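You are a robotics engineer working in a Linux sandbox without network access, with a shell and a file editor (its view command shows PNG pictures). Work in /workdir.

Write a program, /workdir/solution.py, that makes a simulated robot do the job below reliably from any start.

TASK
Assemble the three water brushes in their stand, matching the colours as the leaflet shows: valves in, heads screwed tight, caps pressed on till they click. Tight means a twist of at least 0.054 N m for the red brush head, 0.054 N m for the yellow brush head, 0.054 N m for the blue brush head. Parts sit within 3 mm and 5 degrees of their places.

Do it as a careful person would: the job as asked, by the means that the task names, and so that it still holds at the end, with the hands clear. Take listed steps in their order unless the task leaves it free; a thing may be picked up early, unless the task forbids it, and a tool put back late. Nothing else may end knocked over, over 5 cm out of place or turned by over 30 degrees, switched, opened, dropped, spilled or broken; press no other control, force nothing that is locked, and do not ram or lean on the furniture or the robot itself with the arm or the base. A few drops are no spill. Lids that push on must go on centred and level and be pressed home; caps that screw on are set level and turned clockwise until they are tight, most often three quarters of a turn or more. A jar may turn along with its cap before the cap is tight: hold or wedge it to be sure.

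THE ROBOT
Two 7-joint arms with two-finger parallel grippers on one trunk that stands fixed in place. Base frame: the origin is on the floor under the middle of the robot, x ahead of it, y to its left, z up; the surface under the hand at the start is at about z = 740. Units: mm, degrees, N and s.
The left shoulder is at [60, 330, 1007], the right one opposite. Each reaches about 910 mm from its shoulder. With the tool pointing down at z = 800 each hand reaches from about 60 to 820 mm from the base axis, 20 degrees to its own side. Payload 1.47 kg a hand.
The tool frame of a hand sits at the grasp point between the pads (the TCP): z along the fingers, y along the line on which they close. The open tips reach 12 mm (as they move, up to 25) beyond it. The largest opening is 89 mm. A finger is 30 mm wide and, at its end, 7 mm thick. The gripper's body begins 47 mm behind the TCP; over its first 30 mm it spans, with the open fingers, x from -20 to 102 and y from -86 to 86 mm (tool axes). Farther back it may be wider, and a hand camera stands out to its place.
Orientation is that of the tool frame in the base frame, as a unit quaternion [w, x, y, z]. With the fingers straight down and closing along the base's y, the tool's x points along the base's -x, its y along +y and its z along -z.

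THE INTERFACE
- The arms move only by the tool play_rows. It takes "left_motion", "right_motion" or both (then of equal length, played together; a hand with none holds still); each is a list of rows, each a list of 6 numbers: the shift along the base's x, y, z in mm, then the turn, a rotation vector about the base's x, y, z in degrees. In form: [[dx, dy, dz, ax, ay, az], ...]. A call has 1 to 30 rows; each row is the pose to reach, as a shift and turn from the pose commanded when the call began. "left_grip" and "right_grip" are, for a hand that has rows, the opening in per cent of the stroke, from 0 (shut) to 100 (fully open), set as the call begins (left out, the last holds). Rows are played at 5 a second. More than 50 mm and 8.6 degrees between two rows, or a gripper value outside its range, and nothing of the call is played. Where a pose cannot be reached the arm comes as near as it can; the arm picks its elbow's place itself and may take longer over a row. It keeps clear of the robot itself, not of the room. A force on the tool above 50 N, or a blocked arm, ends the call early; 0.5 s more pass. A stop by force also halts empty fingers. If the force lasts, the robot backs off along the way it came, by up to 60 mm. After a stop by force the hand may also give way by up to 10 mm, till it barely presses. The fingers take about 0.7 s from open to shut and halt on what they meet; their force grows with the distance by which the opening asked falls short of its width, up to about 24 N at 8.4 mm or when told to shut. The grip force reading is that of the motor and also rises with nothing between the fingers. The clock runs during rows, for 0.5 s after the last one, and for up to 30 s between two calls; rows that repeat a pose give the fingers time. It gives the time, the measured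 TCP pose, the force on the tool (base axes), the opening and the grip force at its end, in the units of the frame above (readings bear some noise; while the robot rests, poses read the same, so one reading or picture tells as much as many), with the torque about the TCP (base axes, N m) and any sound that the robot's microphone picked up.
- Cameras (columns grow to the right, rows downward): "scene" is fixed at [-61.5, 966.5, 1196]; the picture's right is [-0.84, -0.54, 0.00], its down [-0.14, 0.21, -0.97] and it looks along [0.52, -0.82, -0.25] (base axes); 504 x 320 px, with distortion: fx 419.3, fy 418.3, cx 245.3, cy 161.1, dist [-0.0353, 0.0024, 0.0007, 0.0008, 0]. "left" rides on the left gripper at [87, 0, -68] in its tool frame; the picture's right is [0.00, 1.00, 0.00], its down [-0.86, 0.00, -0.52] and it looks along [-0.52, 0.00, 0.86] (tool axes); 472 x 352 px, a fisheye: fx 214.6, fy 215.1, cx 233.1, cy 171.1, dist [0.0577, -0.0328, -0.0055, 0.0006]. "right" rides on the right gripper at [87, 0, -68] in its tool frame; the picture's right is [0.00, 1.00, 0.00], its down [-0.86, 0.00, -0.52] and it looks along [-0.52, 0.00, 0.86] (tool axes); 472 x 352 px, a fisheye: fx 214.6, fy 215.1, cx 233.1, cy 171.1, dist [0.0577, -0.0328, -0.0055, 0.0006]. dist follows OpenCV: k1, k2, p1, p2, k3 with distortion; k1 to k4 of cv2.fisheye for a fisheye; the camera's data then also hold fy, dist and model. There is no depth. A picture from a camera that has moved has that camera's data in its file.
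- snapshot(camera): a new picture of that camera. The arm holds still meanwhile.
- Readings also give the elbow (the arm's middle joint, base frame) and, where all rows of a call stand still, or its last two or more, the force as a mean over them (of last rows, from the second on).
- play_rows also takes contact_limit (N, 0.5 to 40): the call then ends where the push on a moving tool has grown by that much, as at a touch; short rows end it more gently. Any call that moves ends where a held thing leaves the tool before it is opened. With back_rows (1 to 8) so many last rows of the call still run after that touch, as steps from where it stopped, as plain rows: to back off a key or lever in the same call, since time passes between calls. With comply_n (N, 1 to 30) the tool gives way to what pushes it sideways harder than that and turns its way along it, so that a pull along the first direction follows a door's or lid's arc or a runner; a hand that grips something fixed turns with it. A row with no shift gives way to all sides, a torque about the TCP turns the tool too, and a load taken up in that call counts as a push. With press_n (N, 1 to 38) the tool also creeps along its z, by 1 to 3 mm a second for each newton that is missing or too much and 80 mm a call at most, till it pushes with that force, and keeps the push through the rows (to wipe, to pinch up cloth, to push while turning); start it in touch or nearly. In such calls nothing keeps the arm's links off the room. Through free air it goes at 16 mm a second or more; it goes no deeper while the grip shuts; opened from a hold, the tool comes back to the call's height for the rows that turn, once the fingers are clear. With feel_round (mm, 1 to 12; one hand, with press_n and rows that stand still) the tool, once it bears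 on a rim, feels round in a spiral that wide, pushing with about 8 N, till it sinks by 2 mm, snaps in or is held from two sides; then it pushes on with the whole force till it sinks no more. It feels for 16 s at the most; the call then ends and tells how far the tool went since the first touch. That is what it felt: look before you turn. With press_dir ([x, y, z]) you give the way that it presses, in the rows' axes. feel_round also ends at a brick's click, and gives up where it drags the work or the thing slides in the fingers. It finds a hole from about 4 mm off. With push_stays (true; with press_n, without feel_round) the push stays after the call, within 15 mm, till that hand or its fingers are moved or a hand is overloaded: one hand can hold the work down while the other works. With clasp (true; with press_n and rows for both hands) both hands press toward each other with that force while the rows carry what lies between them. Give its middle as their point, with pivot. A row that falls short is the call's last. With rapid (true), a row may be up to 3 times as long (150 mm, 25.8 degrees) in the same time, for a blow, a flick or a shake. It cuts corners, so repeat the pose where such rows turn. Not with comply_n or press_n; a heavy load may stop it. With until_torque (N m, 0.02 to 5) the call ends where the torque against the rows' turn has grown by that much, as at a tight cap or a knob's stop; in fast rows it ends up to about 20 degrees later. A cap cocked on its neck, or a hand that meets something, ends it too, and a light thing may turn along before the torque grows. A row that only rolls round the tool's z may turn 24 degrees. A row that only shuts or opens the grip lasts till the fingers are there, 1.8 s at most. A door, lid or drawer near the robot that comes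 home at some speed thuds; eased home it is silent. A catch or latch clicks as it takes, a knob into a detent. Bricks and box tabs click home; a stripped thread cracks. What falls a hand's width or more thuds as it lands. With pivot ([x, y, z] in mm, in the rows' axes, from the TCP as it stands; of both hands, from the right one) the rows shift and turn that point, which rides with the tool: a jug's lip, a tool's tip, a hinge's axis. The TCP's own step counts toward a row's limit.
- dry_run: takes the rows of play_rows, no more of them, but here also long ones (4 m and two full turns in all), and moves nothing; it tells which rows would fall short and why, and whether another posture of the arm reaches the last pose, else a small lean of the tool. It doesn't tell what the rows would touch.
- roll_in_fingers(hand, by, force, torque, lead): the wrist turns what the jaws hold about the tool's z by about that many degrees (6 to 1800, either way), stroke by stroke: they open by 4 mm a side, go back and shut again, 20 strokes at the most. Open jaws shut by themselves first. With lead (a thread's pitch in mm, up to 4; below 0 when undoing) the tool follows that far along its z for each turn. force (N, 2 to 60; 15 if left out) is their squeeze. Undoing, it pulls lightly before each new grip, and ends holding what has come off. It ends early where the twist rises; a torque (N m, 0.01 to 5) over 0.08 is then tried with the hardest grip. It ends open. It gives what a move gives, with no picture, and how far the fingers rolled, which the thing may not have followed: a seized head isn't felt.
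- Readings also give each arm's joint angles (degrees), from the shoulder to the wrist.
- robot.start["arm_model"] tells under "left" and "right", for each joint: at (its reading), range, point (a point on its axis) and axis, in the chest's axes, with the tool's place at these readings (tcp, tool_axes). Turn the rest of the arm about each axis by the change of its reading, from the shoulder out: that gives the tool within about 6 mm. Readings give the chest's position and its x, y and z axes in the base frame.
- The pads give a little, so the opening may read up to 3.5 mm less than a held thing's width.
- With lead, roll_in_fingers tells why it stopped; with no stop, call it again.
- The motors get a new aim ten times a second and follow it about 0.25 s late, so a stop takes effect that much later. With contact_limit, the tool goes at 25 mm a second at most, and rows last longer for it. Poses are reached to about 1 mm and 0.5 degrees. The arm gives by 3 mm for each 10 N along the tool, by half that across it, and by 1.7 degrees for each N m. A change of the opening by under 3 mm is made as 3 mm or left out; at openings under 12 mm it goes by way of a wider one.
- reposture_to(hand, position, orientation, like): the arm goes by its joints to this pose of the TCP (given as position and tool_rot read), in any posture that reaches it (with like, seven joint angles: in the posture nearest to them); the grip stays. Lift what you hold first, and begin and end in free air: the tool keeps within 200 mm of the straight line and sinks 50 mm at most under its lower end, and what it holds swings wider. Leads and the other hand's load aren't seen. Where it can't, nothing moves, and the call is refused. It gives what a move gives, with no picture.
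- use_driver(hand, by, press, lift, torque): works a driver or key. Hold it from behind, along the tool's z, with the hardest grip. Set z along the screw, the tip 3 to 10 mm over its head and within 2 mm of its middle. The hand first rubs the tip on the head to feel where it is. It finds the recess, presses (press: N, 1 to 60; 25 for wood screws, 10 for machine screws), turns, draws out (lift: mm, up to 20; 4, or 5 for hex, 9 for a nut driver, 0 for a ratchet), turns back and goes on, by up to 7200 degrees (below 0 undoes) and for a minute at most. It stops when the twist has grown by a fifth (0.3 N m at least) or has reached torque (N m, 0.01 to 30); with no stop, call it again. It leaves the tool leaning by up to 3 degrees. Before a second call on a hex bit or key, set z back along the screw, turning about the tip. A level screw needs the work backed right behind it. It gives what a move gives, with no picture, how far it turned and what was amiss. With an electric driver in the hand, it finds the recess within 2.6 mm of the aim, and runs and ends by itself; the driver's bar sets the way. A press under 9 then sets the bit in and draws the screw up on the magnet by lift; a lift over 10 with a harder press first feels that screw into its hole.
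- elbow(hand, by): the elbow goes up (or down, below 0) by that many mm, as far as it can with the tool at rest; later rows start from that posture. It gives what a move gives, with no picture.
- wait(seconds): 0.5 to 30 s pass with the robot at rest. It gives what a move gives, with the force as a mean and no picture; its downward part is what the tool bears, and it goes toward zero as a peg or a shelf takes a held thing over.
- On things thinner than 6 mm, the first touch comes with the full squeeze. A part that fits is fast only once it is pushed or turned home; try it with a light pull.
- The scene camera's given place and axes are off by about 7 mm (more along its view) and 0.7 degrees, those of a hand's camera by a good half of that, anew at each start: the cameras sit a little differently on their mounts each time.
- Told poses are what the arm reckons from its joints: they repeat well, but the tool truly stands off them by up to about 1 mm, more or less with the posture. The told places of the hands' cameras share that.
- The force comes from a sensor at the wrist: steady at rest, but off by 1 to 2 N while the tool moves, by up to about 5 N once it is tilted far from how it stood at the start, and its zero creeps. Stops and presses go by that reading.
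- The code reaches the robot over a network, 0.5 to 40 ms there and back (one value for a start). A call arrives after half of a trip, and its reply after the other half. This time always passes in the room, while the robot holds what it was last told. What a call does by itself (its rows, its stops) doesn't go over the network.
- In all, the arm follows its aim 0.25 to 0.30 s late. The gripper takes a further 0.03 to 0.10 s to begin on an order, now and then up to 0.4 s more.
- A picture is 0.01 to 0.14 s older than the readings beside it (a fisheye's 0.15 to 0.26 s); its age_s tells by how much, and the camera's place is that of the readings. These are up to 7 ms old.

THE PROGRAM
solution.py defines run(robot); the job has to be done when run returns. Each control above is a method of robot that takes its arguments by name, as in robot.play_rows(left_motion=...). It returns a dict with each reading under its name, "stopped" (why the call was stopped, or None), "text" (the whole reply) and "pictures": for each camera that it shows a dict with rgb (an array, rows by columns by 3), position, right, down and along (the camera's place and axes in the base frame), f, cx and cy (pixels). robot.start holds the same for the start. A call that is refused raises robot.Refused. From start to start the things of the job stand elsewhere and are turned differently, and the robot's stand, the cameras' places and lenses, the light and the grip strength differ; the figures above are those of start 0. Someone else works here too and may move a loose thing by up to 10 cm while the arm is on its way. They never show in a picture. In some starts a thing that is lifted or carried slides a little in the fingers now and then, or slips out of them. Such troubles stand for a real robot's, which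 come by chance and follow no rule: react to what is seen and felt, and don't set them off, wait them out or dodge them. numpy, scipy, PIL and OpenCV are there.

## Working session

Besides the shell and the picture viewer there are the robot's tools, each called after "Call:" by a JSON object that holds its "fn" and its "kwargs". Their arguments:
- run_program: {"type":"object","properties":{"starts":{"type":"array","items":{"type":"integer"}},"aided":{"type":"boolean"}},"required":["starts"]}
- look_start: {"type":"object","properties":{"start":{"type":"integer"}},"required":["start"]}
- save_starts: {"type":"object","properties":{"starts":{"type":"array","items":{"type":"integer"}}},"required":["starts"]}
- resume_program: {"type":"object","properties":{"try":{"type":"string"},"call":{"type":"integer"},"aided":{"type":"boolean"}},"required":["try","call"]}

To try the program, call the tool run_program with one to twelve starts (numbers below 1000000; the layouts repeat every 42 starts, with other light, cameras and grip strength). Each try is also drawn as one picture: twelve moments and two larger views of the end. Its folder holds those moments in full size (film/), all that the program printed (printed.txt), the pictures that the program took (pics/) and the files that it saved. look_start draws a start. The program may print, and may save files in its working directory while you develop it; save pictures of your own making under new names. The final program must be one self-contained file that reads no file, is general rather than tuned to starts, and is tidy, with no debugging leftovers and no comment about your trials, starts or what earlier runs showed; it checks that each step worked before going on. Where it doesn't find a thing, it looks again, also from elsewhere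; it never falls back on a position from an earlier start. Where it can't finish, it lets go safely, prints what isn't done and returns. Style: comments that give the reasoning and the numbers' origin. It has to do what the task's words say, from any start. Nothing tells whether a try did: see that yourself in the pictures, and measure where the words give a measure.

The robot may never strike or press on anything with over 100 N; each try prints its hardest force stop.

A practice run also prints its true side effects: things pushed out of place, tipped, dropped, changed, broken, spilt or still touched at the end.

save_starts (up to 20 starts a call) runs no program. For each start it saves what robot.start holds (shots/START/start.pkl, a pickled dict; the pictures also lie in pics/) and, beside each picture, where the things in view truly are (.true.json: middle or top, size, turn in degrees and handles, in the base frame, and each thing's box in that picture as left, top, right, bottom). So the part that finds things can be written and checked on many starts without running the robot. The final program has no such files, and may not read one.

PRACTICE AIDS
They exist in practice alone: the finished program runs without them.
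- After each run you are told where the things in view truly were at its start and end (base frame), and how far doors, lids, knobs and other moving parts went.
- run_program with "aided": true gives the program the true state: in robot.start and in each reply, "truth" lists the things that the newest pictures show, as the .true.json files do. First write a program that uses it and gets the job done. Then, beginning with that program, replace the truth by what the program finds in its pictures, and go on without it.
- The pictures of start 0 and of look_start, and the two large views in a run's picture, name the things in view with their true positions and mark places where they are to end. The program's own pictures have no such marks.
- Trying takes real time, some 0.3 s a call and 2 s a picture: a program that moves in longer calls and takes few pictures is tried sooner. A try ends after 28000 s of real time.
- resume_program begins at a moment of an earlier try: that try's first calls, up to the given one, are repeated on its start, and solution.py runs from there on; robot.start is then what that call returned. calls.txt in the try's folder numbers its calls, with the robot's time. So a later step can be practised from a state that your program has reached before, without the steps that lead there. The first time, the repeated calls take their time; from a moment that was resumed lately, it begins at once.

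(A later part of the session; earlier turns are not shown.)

View /workdir/v/a.png

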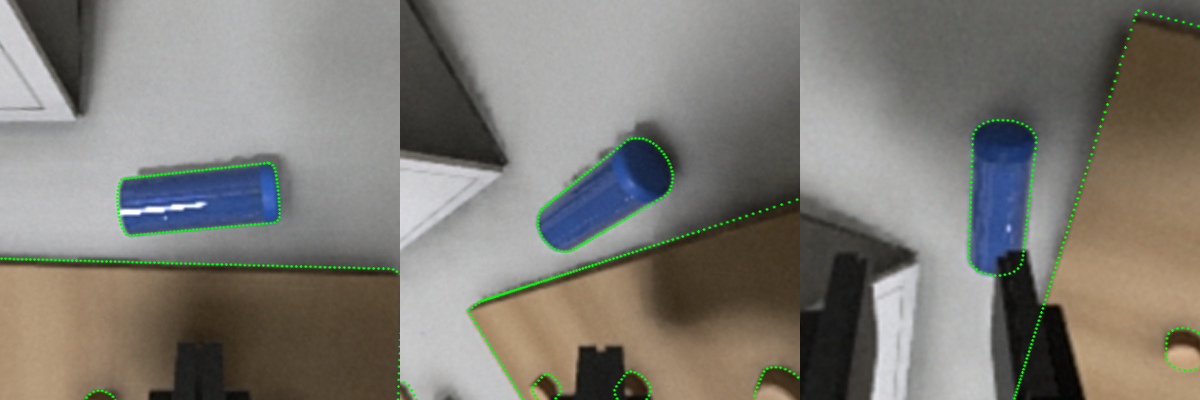

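```bash
cd /workdir; ls; wc -l src/*; cat build.sh; cat src/k_pick.py
```

```text
__pycache__
build.sh
exp
pics
runs
shots
solution.py
solution_029.py
src
src_021
src_023
src_024
src_025
src_026
src_027
src_028
src_029
start0
sv
tools
trace.txt
v
   128 src/a_base.py
   189 src/b_world.py
   128 src/c_arm.py
   261 src/d_motion.py
   108 src/e_view.py
   100 src/f_fit.py
   177 src/g_find.py
   202 src/h_parts.py
   234 src/i_plan.py
    86 src/j_survey.py
   160 src/k_pick.py
   134 src/l_put.py
   101 src/m_fasten.py
   194 src/n_job.py
  2202 total
#!/bin/sh
# build.sh [extra files]: concatenates src and the extras into solution.py
cd /workdir && cat src/*.py "$@" > solution.py && python -m py_compile solution.py && wc -l solution.py


# ---------------------------------------------------------------- picking a part up

class Gone(Trouble):
    """The part isn't where it was thought to be."""


def eyes_round(world, part, headings, elevations, distance=135.0):
    """Camera places round a part; those with no other thing in the line of sight come first."""
    eyes = [part.middle + distance * (heading(yaw) * np.cos(up) + Z * np.sin(up)) for up in np.radians(elevations) for yaw in headings]
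    marks = part.pose(np.outer([0, SHOWN[part.kind][-1][1]], Z)) + 3 * Z
    others = near(world.solids(skip=[part]), part.middle, distance)
    return sorted(eyes, key=lambda eye: any(solid.blocks(marks, eye).any() for solid in others))


def stubby(part):
    """Such a part has no length to show from straight above."""
    return part.kind == "valve" or abs(part.pose.axis[2]) > 0.7


def examine(hand, part):
    """Looks at a part from above and then from the side, along it if it lies: that shows which way round it is.
    Puts it and its neighbours right in the world."""
    world, kind = hand.cell.world, part.kind
    hand.other.park()
    hand.grip(0)
    expected, toward_arm = part.middle, heading_of(hand.arm.points[0] - part.middle)
    last_resort = eyes_round(world, part, toward_arm + np.array([0, 25, -25]), [55, 42], 170.0)   # for a far part
    eyes = eyes_round(world, part, toward_arm + np.array([180, 90, -90, 0]), [60] if stubby(part) else [85, 70])
    world.mistaken.append(expected)   # till the pictures bear it out
    views = [hand.look(expected, eyes + last_resort)]
    score, middle, axis = search(world, kind, part.colour, expected, views, 12)
    if score > 0.4:
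        part.pose = lay(kind, middle, axis)
    if stubby(part):
        headings = heading_of(views[0].pose.p - part.middle) + np.array([90, -90, 135, -135])
    else:
        headings = heading_of(part.pose.axis) + np.array([0, 180, 25, -25, 155, 205])
    last_resort = [eye for eye in last_resort if np.linalg.norm(eye - views[0].pose.p) > 50]
    views.append(hand.look(part.middle, eyes_round(world, part, headings, [48, 62]) + last_resort))
    # One picture alone may have misled, so the search also begins anew where the part was expected.
    guesses = [search(world, kind, part.colour, point, views, spread) for point, spread in ((part.middle, 6), (expected, 12))]
    score, middle, axis = max(guesses, key=lambda guess: guess[0])
    seen, support = identify(kind, part.colour, middle, axis, views, world.fixtures())
    if score < 0.4 or support < (0.57 if kind == "valve" else 0.4):   # black on light shows better than clear plastic
        raise Gone(f"the {part} isn't where it seemed to be")
    world.mistaken.pop()
    sunk = -gap_under(kind, seen.middle[None], seen.pose.axis[None], world.supports())[0]
    part.pose = seen.pose + Z * max(sunk - 0.5, 0)   # its shadow can draw the outline down
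    for other in world.loose:
        if other is not part and near(other.solids(), part.middle, 35 + LENGTH[kind] / 2):
            seen, support = identify(other.kind, other.colour, other.middle, other.pose.axis, views, world.fixtures())
            if support > 0.5:
                other.pose = seen.pose


def holding(hand):
    """Empty fingers shut all the way."""
    return hand.held is not None and hand.opening > 3


def holding_square(hand):
    """The pads give a little, and a round part that sits at their very edge reads narrower still."""
    return -3.5 < hand.opening - WIDTH[hand.held.kind] < 2.5


def check_hold(hand):
    if not holding(hand):
        name, hand.held = hand.held, None
        raise Gone(f"the {name} isn't between the fingers")


def come_down(hand, part, tool, joints):
    """Hovers, makes sure that the part is still there, and lowers the fingers to a pose by it, feeling for obstacles."""
    hand.go(joints, tool + HOVER * Z)
    view = hand.picture()
    if fit(part.pieces(), part.pose, [view], [1, 1, 1, 1, 1, 0], MIDDLE[part.kind] * Z, 3.0, hand.cell.world.fixtures())[1] < 0.3 \
            and shows(view, part.vertices(), []).mean() > 0.5:
        raise Gone(f"the {part} has moved")
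    high = tool + Z * (LENGTH[part.kind] * abs(part.pose.axis[2]) + 18)
    touched = hand.glide(high, contact_limit=4) or hand.glide(tool, step=2.0, contact_limit=3)
    if touched and hand.pose.p[2] > tool.p[2] + 1.5:
        hand.glide(tool + HOVER * Z)
        raise Trouble(f"the fingers met something on their way down to the {part}")
    if touched:   # moving them while they touch a board would drag it along
        hand.glide(hand.aim + Z * 1.2)


def shove(hand, part):
    """Pushes a part to where there is more room round it. Tells if this hand could."""
    hand.other.park()
    plan = plan_shove(hand, part)
    if plan:
        joints, first, way = plan
        hand.grip(0)
        come_down(hand, part, first, joints)
        hand.glide(hand.aim + SHOVE * way, step=2.0, contact_limit=4)
        part.pose += (hand.pose.p - first.p) * [1, 1, 0]
        hand.glide(hand.aim - 4 * way)
        hand.glide(hand.aim + HOVER * Z)
    return plan is not None


def pick(hand, part, grasp, joints):
    """Grips a part and lifts it."""
    world = hand.cell.world
    hand.grip(grasp.opening)
    come_down(hand, part, grasp.tool, joints)
    hand.grip(0)
    world.loose.remove(part)
    hand.held = part.at(grasp.held.pose + (hand.pose.local(part.middle) - grasp.held.middle) * [1, 0, 1])
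    if part.kind == "head" and near([other.solids()[0] for other in world.loose if other.kind == "cap"], part.pose(52 * Z), 0):
        # Lifted with its nose in a cap, it would fling that away.
        hand.glide(hand.aim + (Z - 28 * part.pose.axis), step=2.0, contact_limit=3)
    hand.glide(hand.aim + 15 * Z, step=5.0)
    hand.glide(grasp.tool + (HOVER + 15) * Z)
    check_hold(hand)


def set_down(hand):
    """Lowers the held part by feel and lets go. Returns the part as it lies there."""
    part = hand.held.at(hand.aim @ hand.held.pose)
    tool = hand.aim + Z * (TABLE - part.vertices()[:, 2].min())
    if not hand.glide(tool + 15 * Z, contact_limit=3):
        hand.glide(tool - 6 * Z, step=1.5, contact_limit=2)
    check_hold(hand)
    hand.grip(hand.opening + 9)
    part.pose, hand.held = hand.aim @ hand.held.pose, None
    hand.cell.world.loose.append(part)
    hand.glide(hand.aim + 20 * Z, step=5.0)
    hand.glide(hand.aim + 50 * Z)
    return part


def resting(hand):
    """Axes for setting the held part down, the best first: lying, standing, or aslant so that it tips over. One that has
    given trouble isn't stood up again, since only lying does it show plainly which way round it is."""
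    along = hand.held.pose.axis[2]
    if abs(along) < 0.85:
        yield frame(X, Y)
    if along < -0.6 and hand.cell.setbacks < 2:
        yield np.eye(3)
    yield frame(-Z, X) @ turn(Y, 0 if abs(along) < 0.85 else 50) @ hand.held.pose.R


def lay_down(hand):
    """Sets the held part down on a free patch of the table. Returns the part as it lies there."""
    solids = hand.cell.world.solids()
    spots = grid(range(380, 701, 40), range(-400, 401, 40), [TABLE])
    room = np.min([solid.distance(spots) for solid in solids], axis=0)
    costs = np.linalg.norm(spots - [420, 180 * hand.side, TABLE], axis=1) - 8 * np.minimum(room, 90) + [hand.cell.whim(200) for _ in spots]
    for R, spot, yaw in itertools.product(resting(hand), spots[np.argsort(costs)[:8]], (180, 135, 225, 90, 270, 0)):
        part = hand.held.at(Pose(np.zeros(3), turn(Z, yaw) @ R))
        tool = part.pose @ hand.held.pose.inverse() + spot - [*part.middle[:2], part.vertices()[:, 2].min()]
        found = postures_along(hand, [tool + HOVER * Z, tool + 5 * Z], hand.opening + 9, solids)
        if found:
            hand.go(found[1], tool + HOVER * Z)
            return set_down(hand)
    raise Trouble(f"there is no room to lay the {hand.held} down")
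```

```bash
cd /workdir; cat src/i_plan.py; cat src/n_job.py
```

```text
# ---------------------------------------------------------------- choosing how to hold a part

WIDTH = {"barrel": 20.0, "valve": 11.4, "head": 20.0, "cap": 19.0}
# The stretch of each part's axis that the pads may bear on, and the length of it that makes a good hold.
BEARING = {"barrel": (52, 87, 18), "valve": (10, 19, 8), "head": (0, 26, 16), "cap": (12, 47, 16)}
PAD_LENGTH = 32.0
# A short part that lies along a wall can still be pinched by its ends, if only to be moved. Pinched aslant it may
# squirt out, so that is the last resort.
SKEWS = {"valve": (30, -30, 60, -60, 90), "cap": (90,)}
# Heights of a part's foot over its seat: where it meets the brush or the stand, and where it is let go.
ENTRY = {"barrel": 28.0, "valve": 10.0, "head": 24.0, "cap": 36.0}
REST = {"barrel": 0.0, "valve": 0.0, "head": 6.0, "cap": 0.0}


def tool_on_part(kind, pitch, side, out, along):
    """The tool in a part's axes, with the hand on the part's +y side. Pitch is 0 for a hand that comes along the
    axis from the top, and 90 for one square to it. Side 1 has the camera toward the top. The fingertips' middle is
    so far out from the axis and along it."""
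    fingers = turn(X, -pitch) @ -Z
    return Pose(out * Y + along * Z - tip_depth(WIDTH[kind]) * fingers, frame(fingers, side * (turn(X, -pitch) @ -Y)))


def rooms(points, shifts, solids, table=True):
    """The least gap of the points to the solids and the table, for each of many shifts."""
    moved = (points + shifts[:, None]).reshape(-1, 3)
    gaps = [moved[:, 2] - (TABLE if table else 0)] + [solid.distance(moved) for solid in solids]
    return np.min(gaps, axis=0).reshape(len(shifts), -1).min(axis=1)


@functools.lru_cache(maxsize=None)
def holds(kind, pitch, to_put):
    """The ways that the pads can bear on a part at a pitch, as rows of (out, along, merit). They must reach past its
    axis, or they squeeze it out; a hold that is to put the part in must keep them off what the part goes into."""
    first, last, enough = BEARING[kind]
    table = grid([0], np.arange(-9, 7.1, 0.75 if pitch else 3), np.arange(first - 10, last + 13, 1 if kind == "valve" else 2))
    tool = tool_on_part(kind, pitch, 1, 0, 0)
    x, _, z = tool.local(np.outer(np.arange(first + 0.5, last), Z) - table[:, None]).transpose(2, 0, 1)
    back = tip_depth(WIDTH[kind]) - z
    inside = np.minimum(np.minimum(FINGER_HALF_WIDTH - np.abs(x), PAD_LENGTH - back) + 3, back)
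    bearing = ramp(inside, 0, 3).sum(axis=1) / enough
    merit = np.minimum(bearing, 1) + 0.015 * np.minimum(inside.max(axis=1), 7) - 0.008 * np.abs(x.mean(axis=1))
    usable = bearing > 0.4
    if to_put:
        world = World()
        world.stand, world.slots = Pose(STAND_TOP * Z, np.eye(3)), {"red": 0.0}
        world.built["red"], world.fast = KINDS[:KINDS.index(kind)], {("head", "red")}
        fingers = (world.seat(kind, "red") @ tool)(finger_balls(WIDTH[kind])[:, :3]) + Z * REST[kind]
        merit -= 0.2 * (rooms(fingers, table, world.solids()) < 1)
        usable &= rooms(fingers + Z * (3 if kind == "valve" else 0), table, world.solids()) > 1   # a valve is pressed home later
    return np.column_stack([table[:, 1:], merit])[usable]


class Grasp:
    """A tool pose on a part, the part in tool axes, the opening to come down with, and how good all that is."""

    def __init__(self, tool, held, opening, merit):
        self.tool, self.held, self.opening, self.merit = tool, held, opening, merit


def best_hold(table, pose, tool, width, opening, solids):
    """Of the holds at one pitch and roll, the best that leaves the fingers 1.2 mm of room, as (merit, out, along)."""
    fingers = tool(np.vstack([finger_balls(opening), finger_balls(width)])[:, :3])
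    tips = fingers.reshape(2, -1, 14, 3)[[0, 1], :, [2, 0]].reshape(-1, 3)   # outer edges when open, inner when shut
    # The tips' edges alone sift out most holds; the rest are tried with the whole fingers and the tips' way down.
    for points in (tips, np.vstack([fingers] + [tips + Z * up for up in (7, 14, 21)])):
        room = rooms(points, table[:, :2] @ pose.R[:, 1:].T, solids)
        merits = table[:, 2] + 0.07 * np.minimum(room, 3)
        order = [i for i in np.argsort(-merits) if room[i] >= 1.2][:14]
        if not order:
            return None
        best, table = (merits[order[0]], *table[order[0], :2]), table[order]
    return best


def pinched(part, roll, skew):
    """What the pads close on, as (kind, pose, width). Aslant, that is a stub across the part's middle, as long as a
    valve's body and as thick as the part is that way."""
    if not skew:
        return part.kind, part.pose.nudged([0, 0, 0, 0, 0, roll]), WIDTH[part.kind]
    stub = lay("valve", part.pose(LENGTH[part.kind] / 2 * Z), heading(heading_of(part.pose.axis) + skew))
    across = stub.local(part.vertices())[:, 0]
    return "valve", stub.nudged([0, 0, 0, 0, 0, roll]), round(2 * np.abs(across).max())


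def grasps(world, part, to_put=True):
    """Grasps that leave the fingers and the palm room, the best first."""
    solids = near(world.solids(skip=[part]), part.middle, 260)
    close = near(solids, part.middle, 40 + LENGTH[part.kind] / 2)
    standing = abs(part.pose.axis[2]) > 0.7
    rolls = (0, 180) if part.kind == "barrel" else range(0, 360, 15) if standing else (0, 12, -12, 22, -22, 32, -32)
    ways = list(itertools.product((0, 20, 35, 45, 60, 70, 80, 90) + (() if to_put else (105, 120, 135, 160, 180)), rolls, [0]))
    if not (to_put or standing):
        ways += itertools.product((60, 80, 90, 105, 120), (0, 8, -8), SKEWS.get(part.kind, ()))
    found = []
    for (pitch, roll, skew), spare in itertools.product(ways, (9, 4)):
        kind, pose, width = pinched(part, roll, skew)
        tool, table = pose @ tool_on_part(kind, pitch, 1, 0, 0), holds(kind, pitch, to_put)
        hold = tool.axis[2] < -0.55 and len(table) and best_hold(table, pose, tool, width, width + spare, close)
        for side in (1, -1) if hold else ():
            grip = tool_on_part(kind, pitch, side, *hold[1:])
            room = clearance(placed(palm_balls(width + spare), pose @ grip), solids + part.solids())
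            if room >= 4 and (pitch or side == 1):
                # A hand that is nearly upright at the table and slants down at the stand has most room in both
                # places; with its camera on the top's side, it looks down on what the part goes into.
                awkward = (0.004 * pitch if standing else 0.009 * abs(pitch - 70) + 0.005 * abs(roll)) \
                    + 0.25 * (side < 0 and to_put) + {0: 0, 90: 0.2}.get(skew, 1) + 0.15 * (spare < 5) + 0.02 * max(10 - room, 0)
                held = (pose @ grip).inverse() @ (part.pose if skew else pose)
                found.append(Grasp(pose @ grip, part.at(held), width + spare, hold[0] - awkward))
    return sorted(found, key=lambda grasp: -grasp.merit)


def postures_along(hand, poses, opening, solids):
    """(cost, joints at the first pose) for poses that are passed in straight moves, or None."""
    palm = palm_balls(opening)
    found = all(map(hand.arm.may_reach, poses)) and clearance(placed(palm, poses[-1]), solids) >= 3 \
        and hand.posture(poses[-1], solids, need=3, tool_balls=palm)
    if found:
        cost, joints = found
        for pose in poses[-2::-1]:
            joints = hand.arm.solve(pose, joints, margin=10)
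            if joints is None or hand.room(joints, solids, palm) < 3:
                return None
        return cost, joints
    return None


def approach(held, seat, aside):
    """The tool's poses for putting a part in: drawn back and aside, so that neither the fingers nor the part hide
    the place; risen from there; over the place; and home."""
    home = seat @ held.pose.inverse()
    over = home + Z * (ENTRY[held.kind] + 12)
    back = home + (home.R @ [0, 42 * aside, -50] + Z * {"barrel": 48, "valve": 30, "head": 35, "cap": 5}[held.kind])
    return back, back + Z * max(over.p[2] - back.p[2], 0), over, home + Z * REST[held.kind]


def plan_put(hand, held, colour):
    """The joints to begin from, the seat's turn about its axis and the side to look from, or None. Only a barrel's
    turn is bound."""
    world, options = hand.cell.world, []
    others = world.solids(skip_brush=colour)
    balls = np.vstack([finger_balls(WIDTH[held.kind] + 12), palm_balls(WIDTH[held.kind] + 12)])
    laden = np.vstack([balls, held.balls()])
    for yaw, aside in grid((0, 180) if held.kind == "barrel" else range(0, 360, 15), (-1, 1)):
        seat = world.seat(held.kind, colour).nudged([0, 0, 0, 0, 0, yaw])
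        back, risen, over, home = poses = approach(held, seat, aside)
        room = min(clearance(placed(balls, home), others), *(clearance(placed(laden, pose), others) for pose in (back, risen.toward(over, 0.5), over)))
        if room >= 4:
            hidden = any(solid.blocks(seat(ENTRY[held.kind] * Z)[None], back(CAMERA.p))[0] for solid in world.brush_solids(but=colour))
            awkward = angle(seat.R[:, 1], (hand.arm.points[0] - seat.p) * [1, 1, 0])
            options.append((awkward - 3 * min(room, 18) + 60 * hidden + hand.cell.whim(80), yaw, aside, poses))
    reached = []
    for cost, yaw, aside, poses in sorted(options, key=lambda option: option[0])[:16]:
        found = len(reached) < 4 and postures_along(hand, poses, WIDTH[held.kind], world.solids())
        if found:
            reached.append((cost + 0.3 * (found[0] + hand.arm.strain(found[1])), found[1], yaw, aside))
    return min(reached, key=lambda option: option[0])[1:] if reached else None


HOVER = 55.0   # a part that is so far under the fingertips shows above them in the picture


def plan_pick(hand, part, colour=None):
    """The best grasp that the arm can make, and that can put the part into that colour's place if one is given,
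    with the joints to hover over it. None if there is none."""
    world, can_put, options = hand.cell.world, {}, []
    solids = world.solids(skip=[part])
    rated = [(grasp.merit - hand.cell.whim(0.3), grasp) for grasp in grasps(world, part, colour is not None)]
    for merit, grasp in sorted(rated, key=lambda option: -option[0])[:60]:
        if options and merit < options[0][0]:
            break
        slant = tuple(grasp.held.pose.axis.round(2))
        if can_put.get(slant, True):
            found = postures_along(hand, [grasp.tool + HOVER * Z, grasp.tool], grasp.opening, solids)
            if found and slant not in can_put:
                can_put[slant] = colour is None or plan_put(hand, grasp.held, colour) is not None
            if found and can_put[slant]:
                options.append((merit - 0.0004 * found[0], grasp, found[1]))
                options.sort(key=lambda option: -option[0])
                if len(options) == 4:
                    break
    return options[0][1:] if options else None


SHOVE = 40.0   # this far from a wall, the fingers fit round any part
# How far the fingers lean outward for reach, and how far that lean is swung aside to pass what stands before the part.
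LEANS = [(0, 0), (22, 0), (35, 0), (48, 0), (35, 35), (35, -35), (48, 35), (48, -35), (56, 0)]


def behind(part, way, R):
    """Poses with those axes from which shut fingers push a part that way, each with a cost. They are 2 mm behind it;
    best low down and squarely behind its middle, else off to a side, or so high that they pass over a board's edge
    and need less reach."""
    fingers, across, heights = finger_balls(0)[:, :3] @ R.T, np.cross(Z, way), part.vertices()[:, 2]
    edge = fingers[fingers[:, 2] < fingers[:, 2].min() + 4]
    front = np.vstack([edge, fingers[::3], edge + 7 * Z, edge + 14 * Z])
    for aside, up in grid((0, 4, -4, 9, -9), (2, 12.5)):
        if abs(aside) < np.ptp(edge @ across) / 2 - 2 and up < np.ptp(heights) - 6:
            at = part.middle - edge.mean(axis=0) + aside * across
            at[2] = max(heights.min(), TABLE) + up - edge[:, 2].min()
            places = at - np.outer(np.arange(8, LENGTH[part.kind] - MIDDLE[part.kind] + 34), way)
            clear = rooms(front, places, part.solids(), table=False) > 2
            yield Pose(places[clear.argmax()], R), 0.6 * abs(aside) + 0.4 * up


def plan_shove(hand, part):
    """A straight push that takes a part away from other things, and nearer if the hand can't stand upright over it
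    (from 700 mm out), as (joints to hover with, first pose, the way), or None. On the way the part may slide along
    a wall, and loose parts may be pushed aside."""
    world, fingers = hand.cell.world, finger_balls(0)[::3, :3]
    body, out = part.vertices(), (part.middle - hand.arm.points[0]) * [1, 1, 0]
    close, fixed = (near(world.solids(skip), part.middle, LENGTH[part.kind] + 2 * SHOVE) for skip in ([part], world.loose))
    tall = [solid for solid in close if solid.pose.p[2] + solid.reach[2] > part.middle[2]]
    options = []
    for way in map(heading, heading_of(part.pose.axis) + np.arange(0, 360, 15)):
        path = np.outer(np.linspace(0, SHOVE, 8), way)
        if rooms(body + 3 * Z, path, fixed).min() < -2.5:
            continue
        gain = min(rooms(body, path[-1:], tall, table=False)[0], 30) - 0.6 * max(np.linalg.norm(out + path[-1]) - 700, 0) \
            + 3 * min(rooms(body + 3 * Z, path, close).min(), 0)
        for (lean, swing), yaw in itertools.product(LEANS, (0, 90)):
            R = turn(heading(heading_of(out) + swing - 90), lean) @ frame(-Z, heading(heading_of(way) + yaw))
            for first, cost in behind(part, way, R):
                if hand.arm.may_reach(first) and rooms(first(fingers), np.outer([0, 10, 20], Z), close).min() > 1 \
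                        and rooms(first(fingers), path, fixed).min() > 1:
                    merit = gain - cost - 0.1 * lean - 4 * (yaw == 0) + 2 * min(rooms(first(fingers), path, close).min(), 0)
                    options += [(merit - hand.cell.whim(20), first.nudged([0, 0, 0, 0, 0, flip]), way) for flip in (0, 180)]
    solids = world.solids(skip=[part])
    for _, first, way in sorted(options, key=lambda option: -option[0]):
        found = postures_along(hand, [first + HOVER * Z, first, first + SHOVE * way], 0, solids)
        if found:
            return found[1], first, way
    return None


# ---------------------------------------------------------------- the job

PATIENCE = 12   # setbacks in a row before the brushes that lack a part are given up


def take(cell, part, colours, least):
    """Picks a part up with a grasp of at least that merit which suits one of the colours' places (None: any grasp).
    Returns (hand, colour), or None if there is no such grasp."""
    for hand, colour in itertools.product(cell.nearest_first(part.middle), colours):
        if any(grasp.merit >= least for grasp in grasps(cell.world, part, colour is not None)):
            hand.other.park()
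            plan = plan_pick(hand, part, colour)
            if plan and plan[0].merit >= least:
                pick(hand, part, *plan)
                return hand, colour
    return None


def make_room(cell, part):
    """Carries off the neighbour that is most in the way of the fingers, or else pushes the part itself clear, or
    else moves it with any hold at all. Returns the part as it lies then."""
    world = cell.world
    for other in sorted(world.loose, key=lambda other: np.linalg.norm(other.middle - part.middle)):
        if other is not part and rooms(part.vertices(), np.zeros((1, 3)), other.solids(), table=False)[0] < 20 and grasps(world, other, False):
            examine(cell.nearest_first(other.middle)[0], other)
            taken = take(cell, other, [None], 0.2)
            if taken:
                lay_down(taken[0])
                return part
    if not any(shove(hand, part) for hand in cell.nearest_first(part.middle)):
        taken = take(cell, part, [None], -1)
        if not taken:
            raise Trouble(f"the fingers can't get at the {part}")
        return lay_down(taken[0])
    return part


def graspable(cell, part, least):
    plans = (plan_pick(hand, part) for hand in cell.nearest_first(part.middle))
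    return any(plan and plan[0].merit >= least for plan in plans)


def walled_in(cell, part):
    """Whether a part can be had now, but no longer when its turn comes and the brushes stand before it."""
    world = cell.world
    built, world.built = world.built, dict.fromkeys(COLOURS, KINDS[:KINDS.index(part.kind) + 1])
    later = not near(world.brush_solids(), part.middle, 220) or graspable(cell, part, 0.4)
    world.built = built
    return not later and graspable(cell, part, 0.4)


def clear_the_way(cell):
    """Lays parts that would be walled in somewhere better, while the stand is still empty."""
    for part in list(cell.world.loose):
        for hand in cell.hands.values():
            hand.park()
        if part.kind != "barrel" and walled_in(cell, part):
            examine(cell.nearest_first(part.middle)[0], part)
            taken = take(cell, part, [None], 0.2)
            if taken:
                lay_down(taken[0])


def fetch(cell, part, colours):
    """Takes a part so that it can be put in, and returns (hand, colour). Where it lies too awkwardly for that, it is
    laid somewhere better first."""
    for moved in range(4):
        examine(cell.nearest_first(part.middle)[0], part)
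        taken = take(cell, part, colours, 0.5) or not moved and take(cell, part, [None], 0.7) \
            or take(cell, part, colours, 0.2) or take(cell, part, [None], 0.2)
        if not taken:
            part = make_room(cell, part)
        elif taken[1] and holding_square(taken[0]):
            return taken
        else:
            part = lay_down(taken[0])
    raise Trouble(f"the fingers find no hold on the {part}")


def bring(cell, kind, colours):
    """Puts the handiest part of a kind into one of the colours' brushes. Returns (hand, colour)."""
    world = cell.world
    parts = [part for part in world.loose if part.kind == kind and part.colour in (None, *colours)]
    if not parts:
        raise Gone(f"no {kind} is in sight")
    part = max(parts, key=lambda part: max([grasp.merit for grasp in grasps(world, part)] + [-1]) + cell.whim(3))
    hand, colour = fetch(cell, part, [part.colour] if part.colour else colours)
    for last in (False, False, True):
        try:
            put(hand, colour)
            return hand, colour
        except Trouble as trouble:
            if last or not holding(hand) or isinstance(trouble, Amiss):
                raise
            print(trouble)
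            cell.setbacks += 1
            if isinstance(trouble, StandMoved):
                seek_stand(hand)


def free_hands(cell):
    """Lays down what the hands hold. Tells if one has lost its part."""
    lost = False
    for hand in cell.hands.values():
        if holding(hand):
            lay_down(hand)
        elif hand.held:
            hand.held, lost = None, True
    return lost


def recover(cell, trouble):
    """Undoes what went wrong, and looks the table over if anything isn't where it was thought to be."""
    world, lost = cell.world, free_hands(cell)
    if isinstance(trouble, Amiss) and world.built[trouble.colour] == ["barrel"]:
        world.fast.discard(("barrel", trouble.colour))   # it is then felt for and pressed anew
    elif isinstance(trouble, Amiss):
        take_out(cell.nearest_first(world.socket(trouble.colour).p)[0], trouble.colour)
        free_hands(cell)
    if lost or isinstance(trouble, (Gone, StandMoved, Amiss)) or cell.setbacks % 3 == 0:
        take_stock(cell)


def next_step(world, colours):
    """The leaflet's first kind of part that isn't home in all of these brushes, and those that lack it."""
    for kind in KINDS:
        lacking = [colour for colour in colours if (kind, colour) not in world.fast]
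        if lacking:
            return kind, lacking
    return None, []


def fit_one(cell, kind, colours):
    """Gets a part of that kind home in one of the brushes; one that is in already comes first."""
    world = cell.world
    colour = next((colour for colour in colours if kind in world.built[colour]), None)
    if colour:
        hand = cell.nearest_first(world.socket(colour).p)[0]
    else:
        cell.clicks = 0
        hand, colour = bring(cell, kind, colours)
    if kind == "head":
        screw(hand, colour)
    else:
        press(hand, kind, colour)
    world.fast.add((kind, colour))


def assemble(cell):
    """Takes the leaflet's steps in turn, each for all three brushes, and tries anew what fails."""
    world, colours, trouble, most = cell.world, list(COLOURS), None, 0
    while next_step(world, colours)[0]:
        try:
            if trouble:
                recover(cell, trouble)
            if not any(world.built.values()) and cell.setbacks < 2:
                clear_the_way(cell)
            kind, lacking = next_step(world, colours)
            # One stubborn brush shall not hold up the others.
            fit_one(cell, kind, lacking if cell.setbacks < 3 else [lacking[cell.setbacks % len(lacking)]])
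            trouble = None
        except (Trouble, cell.robot.Refused) as error:
            print(error)
            cell.setbacks, trouble = cell.setbacks + 1, error
        if len(world.fast) > most:
            cell.setbacks, most = 0, len(world.fast)
        elif cell.setbacks >= PATIENCE:
            cell.setbacks, colours = 0, [colour for colour in colours if colour not in next_step(world, colours)[1]]


def withdraw(cell):
    """Leaves the hands empty and clear of the table. A part that can't be taken elsewhere is set down where it is."""
    for hand, let_go in itertools.product(cell.hands.values(), (lay_down, lay_down, set_down)):
        try:
            if holding(hand):
                let_go(hand)
            hand.park()
        except (Trouble, cell.robot.Refused) as error:
            print(error)
            cell.setbacks += 1


def run(robot):
    cell = Cell(robot)
    try:
        explore(cell)
        assemble(cell)
    except (Trouble, robot.Refused) as error:
        print(error)
    withdraw(cell)
    undone = [f"{colour} {kind}" for kind in KINDS for colour in COLOURS if (kind, colour) not in cell.world.fast]
    print("Not done: " + ", ".join(undone) if undone else "All three brushes are assembled.")
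```

```bash
cd /workdir; cat src/b_world.py; cat src/j_survey.py; cat exp/r9.py
```

```text
# ---------------------------------------------------------------- what stands on the table

class Solid:
    """A box, or a cylinder along its z, by its middle and half sizes."""

    def __init__(self, pose, half, round_=False):
        self.pose, self.half, self.round = pose, np.array(half, float), round_

    @property
    def reach(self):
        """From its middle along the base's axes."""
        return np.abs(self.pose.R) @ self.half

    def distance(self, points):
        """Below 0 for points inside."""
        x, y, z = np.abs(self.pose.R.T @ (points - self.pose.p).T)
        if self.round:
            x, y = np.sqrt(x * x + y * y), -np.inf
        x, y, z = x - self.half[0], y - self.half[1], z - self.half[2]
        outside = np.sqrt(np.maximum(x, 0) ** 2 + np.maximum(y, 0) ** 2 + np.maximum(z, 0) ** 2)
        return outside + np.minimum(np.maximum(np.maximum(x, y), z), 0)

    def blocks(self, points, eye):
        """Which points the solid, taken as a box, hides from the eye. Points on its near faces are not hidden."""
        start = self.pose.local(eye)
        way = self.pose.local(points) - start + 1e-9
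        a, b = (-self.half - start) / way, (self.half - start) / way
        enter, leave = np.minimum(a, b).max(axis=1), np.maximum(a, b).min(axis=1)
        return (enter < leave) & (enter < 0.99) & (leave > 0)


class Heap(Solid):
    """Something of unknown shape, by the cells of a plan that it covers. Its height isn't seen, so it is taken as that
    of a crumpled shirt: 25 mm at its edge, and 65 mm farther in."""

    def __init__(self, plan, covered):
        low, high = plan.points[covered].min(axis=0) * [1, 1, 0] + TABLE * Z, plan.points[covered].max(axis=0) * [1, 1, 0] + (TABLE + 65) * Z
        super().__init__(Pose((low + high) / 2, np.eye(3)), (high - low) / 2)
        outside, inside = (cv2.distanceTransform(cells.astype(np.uint8), cv2.DIST_L2, 5) for cells in (~covered, covered))
        self.corner, self.step, self.outside = plan.LOW, plan.step, (outside - inside) * plan.step

    def distance(self, points):
        outside = sample(self.outside, (points[:, :2] - self.corner)[:, ::-1] / self.step)
        above = points[:, 2] - TABLE - np.clip(25 - outside, 25, 65)
        return np.hypot(np.maximum(outside, 0), np.maximum(above, 0)) + np.minimum(np.maximum(outside, above), 0)


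def block(pose, middle, size, round_=False):
    return Solid(Pose(pose(middle), pose.R), np.array(size) / 2, round_)


def ring(radius, z=0.0, x=0.0, y=0.0):
    around = np.arange(24) * np.pi / 12
    return np.column_stack([x + radius * np.cos(around), y + radius * np.sin(around), np.full(24, z)])


def corners(middle, size):
    return np.array(middle) + grid(*[(-0.5, 0.5)] * 3) * size


class Part:
    """A barrel, valve, head or cap. Its pose sits on the end that goes down, with z toward the other end."""

    def __init__(self, kind, colour, pose):
        self.kind, self.colour, self.pose = kind, colour, pose

    def __str__(self):
        return self.kind if self.kind == "valve" else f"{self.colour} {self.kind}"

    def at(self, pose):
        return Part(self.kind, self.colour, pose)

    @property
    def middle(self):
        """The middle of the piece that shows the part's colour."""
        return self.pose(MIDDLE[self.kind] * Z)

    def pieces(self):
        """Convex pieces, as (vertices in the part's axes, material)."""
        out = [(np.vstack([ring(radius, z) for z, radius in profile]), self.colour if material == "own" else material)
               for material, profile in SHAPES[self.kind]]
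        if self.kind == "barrel":   # its long edges are rounded by 4.5 mm, its ends by 3 mm
            x, y, half = BARREL_BODY / 2 - [4.5, 4.5, 0]
            body = [ring(radius, half + end * (half - short), sx * x, sy * y)[::2]
                    for sx, sy, end in grid(*[(-1, 1)] * 3) for radius, short in ((4.5, 3), (3.6, 0.9), (1.5, 0))]
            out.append((np.vstack(body), self.colour))
        return out

    def vertices(self):
        return self.pose(np.vstack([vertices for vertices, _ in self.pieces()]))

    def solids(self):
        out = []
        for _, profile in SHAPES[self.kind]:
            (bottom, _), (top, radius) = np.min(profile, axis=0), np.max(profile, axis=0)
            out.append(block(self.pose, [0, 0, (bottom + top) / 2], [2 * radius, 2 * radius, top - bottom], True))
        if self.kind == "barrel":
            out.append(block(self.pose, [0, 0, BARREL_BODY[2] / 2], BARREL_BODY))
        return out

    def balls(self):
        """Rows of (x, y, z, radius) that cover the part."""
        along = np.linspace(6, LENGTH[self.kind] - 6, 6)
        return np.column_stack([self.pose(np.outer(along, Z)), np.full(6, 7.0 if self.kind == "valve" else 11.0)])


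class Board:
    """A parts board, by the middle of its top: it carries either two rails and a bar, or six pegs."""
    SIZE = 200.0
    RAILS = [((-60, 0, 6), (8, 168, 12)), ((-5, 0, 6), (8, 168, 12)), ((75, 0, 7), (24, 160, 14))]
    PEGS = [((x, y, 4), (12, 12, 8)) for x in (-50, 50) for y in (-61, 0, 61)]

    def __init__(self, pose, railed):
        self.pose, self.railed = pose, railed

    def pieces(self):
        tops = [corners(middle, size) for middle, size in self.RAILS] if self.railed else \
            [np.vstack([ring(size[0] / 2, z, x, y) for z in (0, size[2])]) for (x, y, _), size in self.PEGS]
        plate = corners([0, 0, (TABLE - BOARD_TOP) / 2], [self.SIZE, self.SIZE, BOARD_TOP - TABLE])
        return [(plate, "wood")] + [(top, None) for top in tops]

    def solids(self):
        plate = block(self.pose, [0, 0, -20], [self.SIZE, self.SIZE, 40])   # into the table: nothing lies under it
        return [plate] + [block(self.pose, middle, size, not self.railed)
                          for middle, size in (self.RAILS if self.railed else self.PEGS)]


class World:
    """What the robot believes about the table."""

    def __init__(self):
        self.stand = None      # Pose on the middle socket's mouth: x toward the blue socket or the red, y toward the dots
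        self.slots = {}        # colour -> x of its socket in the stand's axes
        self.leaflet = None    # Pose on the middle of its lower edge: y up the sheet, z out of its face
        self.boards = []
        self.clutter = []      # solids round things that are no part of the job
        self.loose = []        # parts on the table
        self.built = {colour: [] for colour in COLOURS}   # kinds in each socket, from the bottom up
        self.fast = set()      # those of them, as (kind, colour), that are felt to be home
        self.mistaken = []     # places where something looked like a part from afar, but not from near

    def socket(self, colour):
        return Pose(self.stand([self.slots[colour], 0, 0]), self.stand.R)

    def seat(self, kind, colour):
        """Where a part sits when it is home."""
        above_floor = {"barrel": 0, "valve": 92, "head": 90, "cap": 117}[kind]
        return self.socket(colour) + Z * (above_floor - SOCKET_DEPTH)

    def brush_solids(self, but=None):
        out = []
        for colour, kinds in self.built.items():
            for kind in kinds if colour != but else ():
                # A head that is not yet screwed down stands up to 12 mm higher.
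                for lift in (0, 12) if kind == "head" and (kind, colour) not in self.fast else (0,):
                    out += Part(kind, colour, self.seat(kind, colour) + Z * lift).solids()
        return out

    def fixtures(self):
        out = []
        if self.leaflet is not None:
            out.append(block(self.leaflet, [0, LEAFLET_SIZE[1] / 2, -40], [*LEAFLET_SIZE, 80]))
        if self.stand is not None:
            out.append(block(self.stand, [0, STAND_OFFSET, -STAND_SIZE[2] / 2], STAND_SIZE))
        return out

    def supports(self):
        return self.fixtures() + [solid for board in self.boards for solid in board.solids()]

    def solids(self, skip=(), skip_brush=None):
        things = [solid for thing in self.boards + self.loose if thing not in skip for solid in thing.solids()]
        return things + self.clutter + self.fixtures() + self.brush_solids(but=skip_brush)


def near(solids, point, within):
    return [solid for solid in solids if solid.distance(point[None])[0] < within]


def clearance(balls, solids, table=True):
    """The least gap between balls, as rows of (x, y, z, radius), and the solids or the table."""
    centres, radii = balls[:, :3], balls[:, 3]
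    least = float((centres[:, 2] - radii).min() - TABLE) if table else 60.0
    low, high = (centres - radii[:, None]).min(axis=0), (centres + radii[:, None]).max(axis=0)
    for solid in solids:
        if (np.maximum(low - solid.pose.p, solid.pose.p - high) - solid.reach).max() < least:
            least = min(least, float((solid.distance(centres) - radii).min()))
    return least




# ---------------------------------------------------------------- getting to know the table

# Places of the camera (y toward the hand's own side), and how far the fingers lean forward there. The first three see
# that half of the table from three directions; the others look again, lower and from elsewhere.
SURVEY = [((470, 370, 1080), 40), ((470, 90, 1080), 40), ((680, 230, 1060), 32)]
SURVEY_AGAIN = [((330, 250, 1050), 30), ((560, 480, 1000), 35), ((600, 20, 1040), 30), ((730, 400, 1000), 35)]
AHEAD = [((600, 300, 1070), 68), ((480, 60, 1070), 72)]   # those see only the leaflet's foot, and these all of it


def survey(hand, places=SURVEY):
    """Pictures of the table from high up, with the fingers shut so that they hide little."""
    hand.other.park()
    hand.grip(0)
    views = []
    for eye, lean in places:
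        R = frame(turn(Y, -lean) @ -Z, X)
        try:
            hand.reach(Pose(np.array(eye) * [1, hand.side, 1] - R @ CAMERA.p, R))
            views.append(hand.picture())
        except Trouble as trouble:
            print(trouble)
    return views


def circle_stand(hand):
    """Pictures of the dots with the hand turned and tilted in turn; only that tells its camera's offset from theirs."""
    middle, views = hand.cell.world.stand([0, DOT_OFFSET / 2, 0]), []
    outward = heading_of(middle - hand.arm.points[0])
    for yaw, lean, height in ((0, 55, 75), (-115, 0, 60), (0, 0, 100), (115, 0, 60)):
        # Leaning outward gives the arm more reach, and a higher place more room.
        for more, higher, share in grid((0, 20, 35), (0, 40), (1, 0.8)):
            R = turn(Z, outward) @ turn(Y, -max(lean, more)) @ turn(Z, yaw * share) @ frame(-Z, X)
            ray = R @ turn(Y, 13) @ CAMERA.axis
            eye = middle + ray * (height + higher + (R @ CAMERA.p)[2]) / ray[2]
            try:
                hand.reach(Pose(eye - R @ CAMERA.p, R))
            except Trouble:
                continue
            views.append(hand.picture())
            break
    return views


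def seek_stand(hand, views=None):
    """Finds the stand in the given survey or a new one, else from other places. Returns the views that show it."""
    views = views or survey(hand)
    if not find_stand(hand.cell.world, views):
        views = survey(hand, SURVEY_AGAIN)
        if not find_stand(hand.cell.world, views):
            raise Trouble("the stand isn't found")
    return views


def explore(cell):
    """Finds the fixtures, measures both cameras' mounts on the stand's dots, and then finds the parts."""
    world, views, ahead = cell.world, [], []
    for hand in cell.hands.values():
        ahead += survey(hand, AHEAD)
        own = survey(hand)
        hand.white = table_colour(own)
        world.leaflet = world.leaflet or find_leaflet(own + ahead)
        for _ in range(3):
            own = seek_stand(hand, own)
            if calibrate(hand, own, circle_stand(hand)):
                break
            own = survey(hand)
        views += own
    world.leaflet = find_leaflet(views + ahead)
    take_stock(cell, views)


def take_stock(cell, views=None):
    """Finds everything loose anew. Where that has not helped before, it also looks from other places."""
    world = cell.world
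    if views is None:
        places = SURVEY + (SURVEY_AGAIN if cell.setbacks > 1 else [])
        views = [view for hand in cell.hands.values() for view in survey(hand, places)]
        find_stand(world, views)
    views = [view.without_stand() for view in views]
    wanted = [(kind, None if kind == "valve" else colour) for kind in KINDS for colour in COLOURS if kind not in world.built[colour]]
    world.boards = find_boards(views)
    world.clutter = find_clutter(world, views)
    world.loose = find_parts(world, views, wanted)
    world.clutter = find_clutter(world, views)   # a huddle of parts may have passed for clutter
exec(open('/workdir/tools/dev.py').read())
run='032_start174'; c=snap(run,14); h=c.hands['right']; w=c.world
print([(b.pose.p,heading_of(b.pose.R[:,0]),b.railed) for b in w.boards]); L=logof(run)
i=max(k for k,e in enumerate(L) if e['read']['clock']<1952.5)
print([t for t in L[i]['truth'] if 'board' in t['name'] or 'blue brush cap' in t['name']])
print(h.joints,h.pose.p,h.pose.R)
tool=h.pose-Z*55
F=tool(finger_balls(28.)[:,:3]); print('low',F[:,2].min(),F[F[:,2].argmin()])
for s in near(w.solids(),tool.p,120): print(type(s).__name__,s.pose.p,s.distance(F).min().round(1),clearance(placed(palm_balls(28.),tool),[s],False))
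ims=[]
for k in (i-2,i-1,i):
    cc,hh,v=at(run,k); ims.append(overlay(v,w.loose+w.boards,w.loose[0].middle,130,400))
sheet(ims,3)
```

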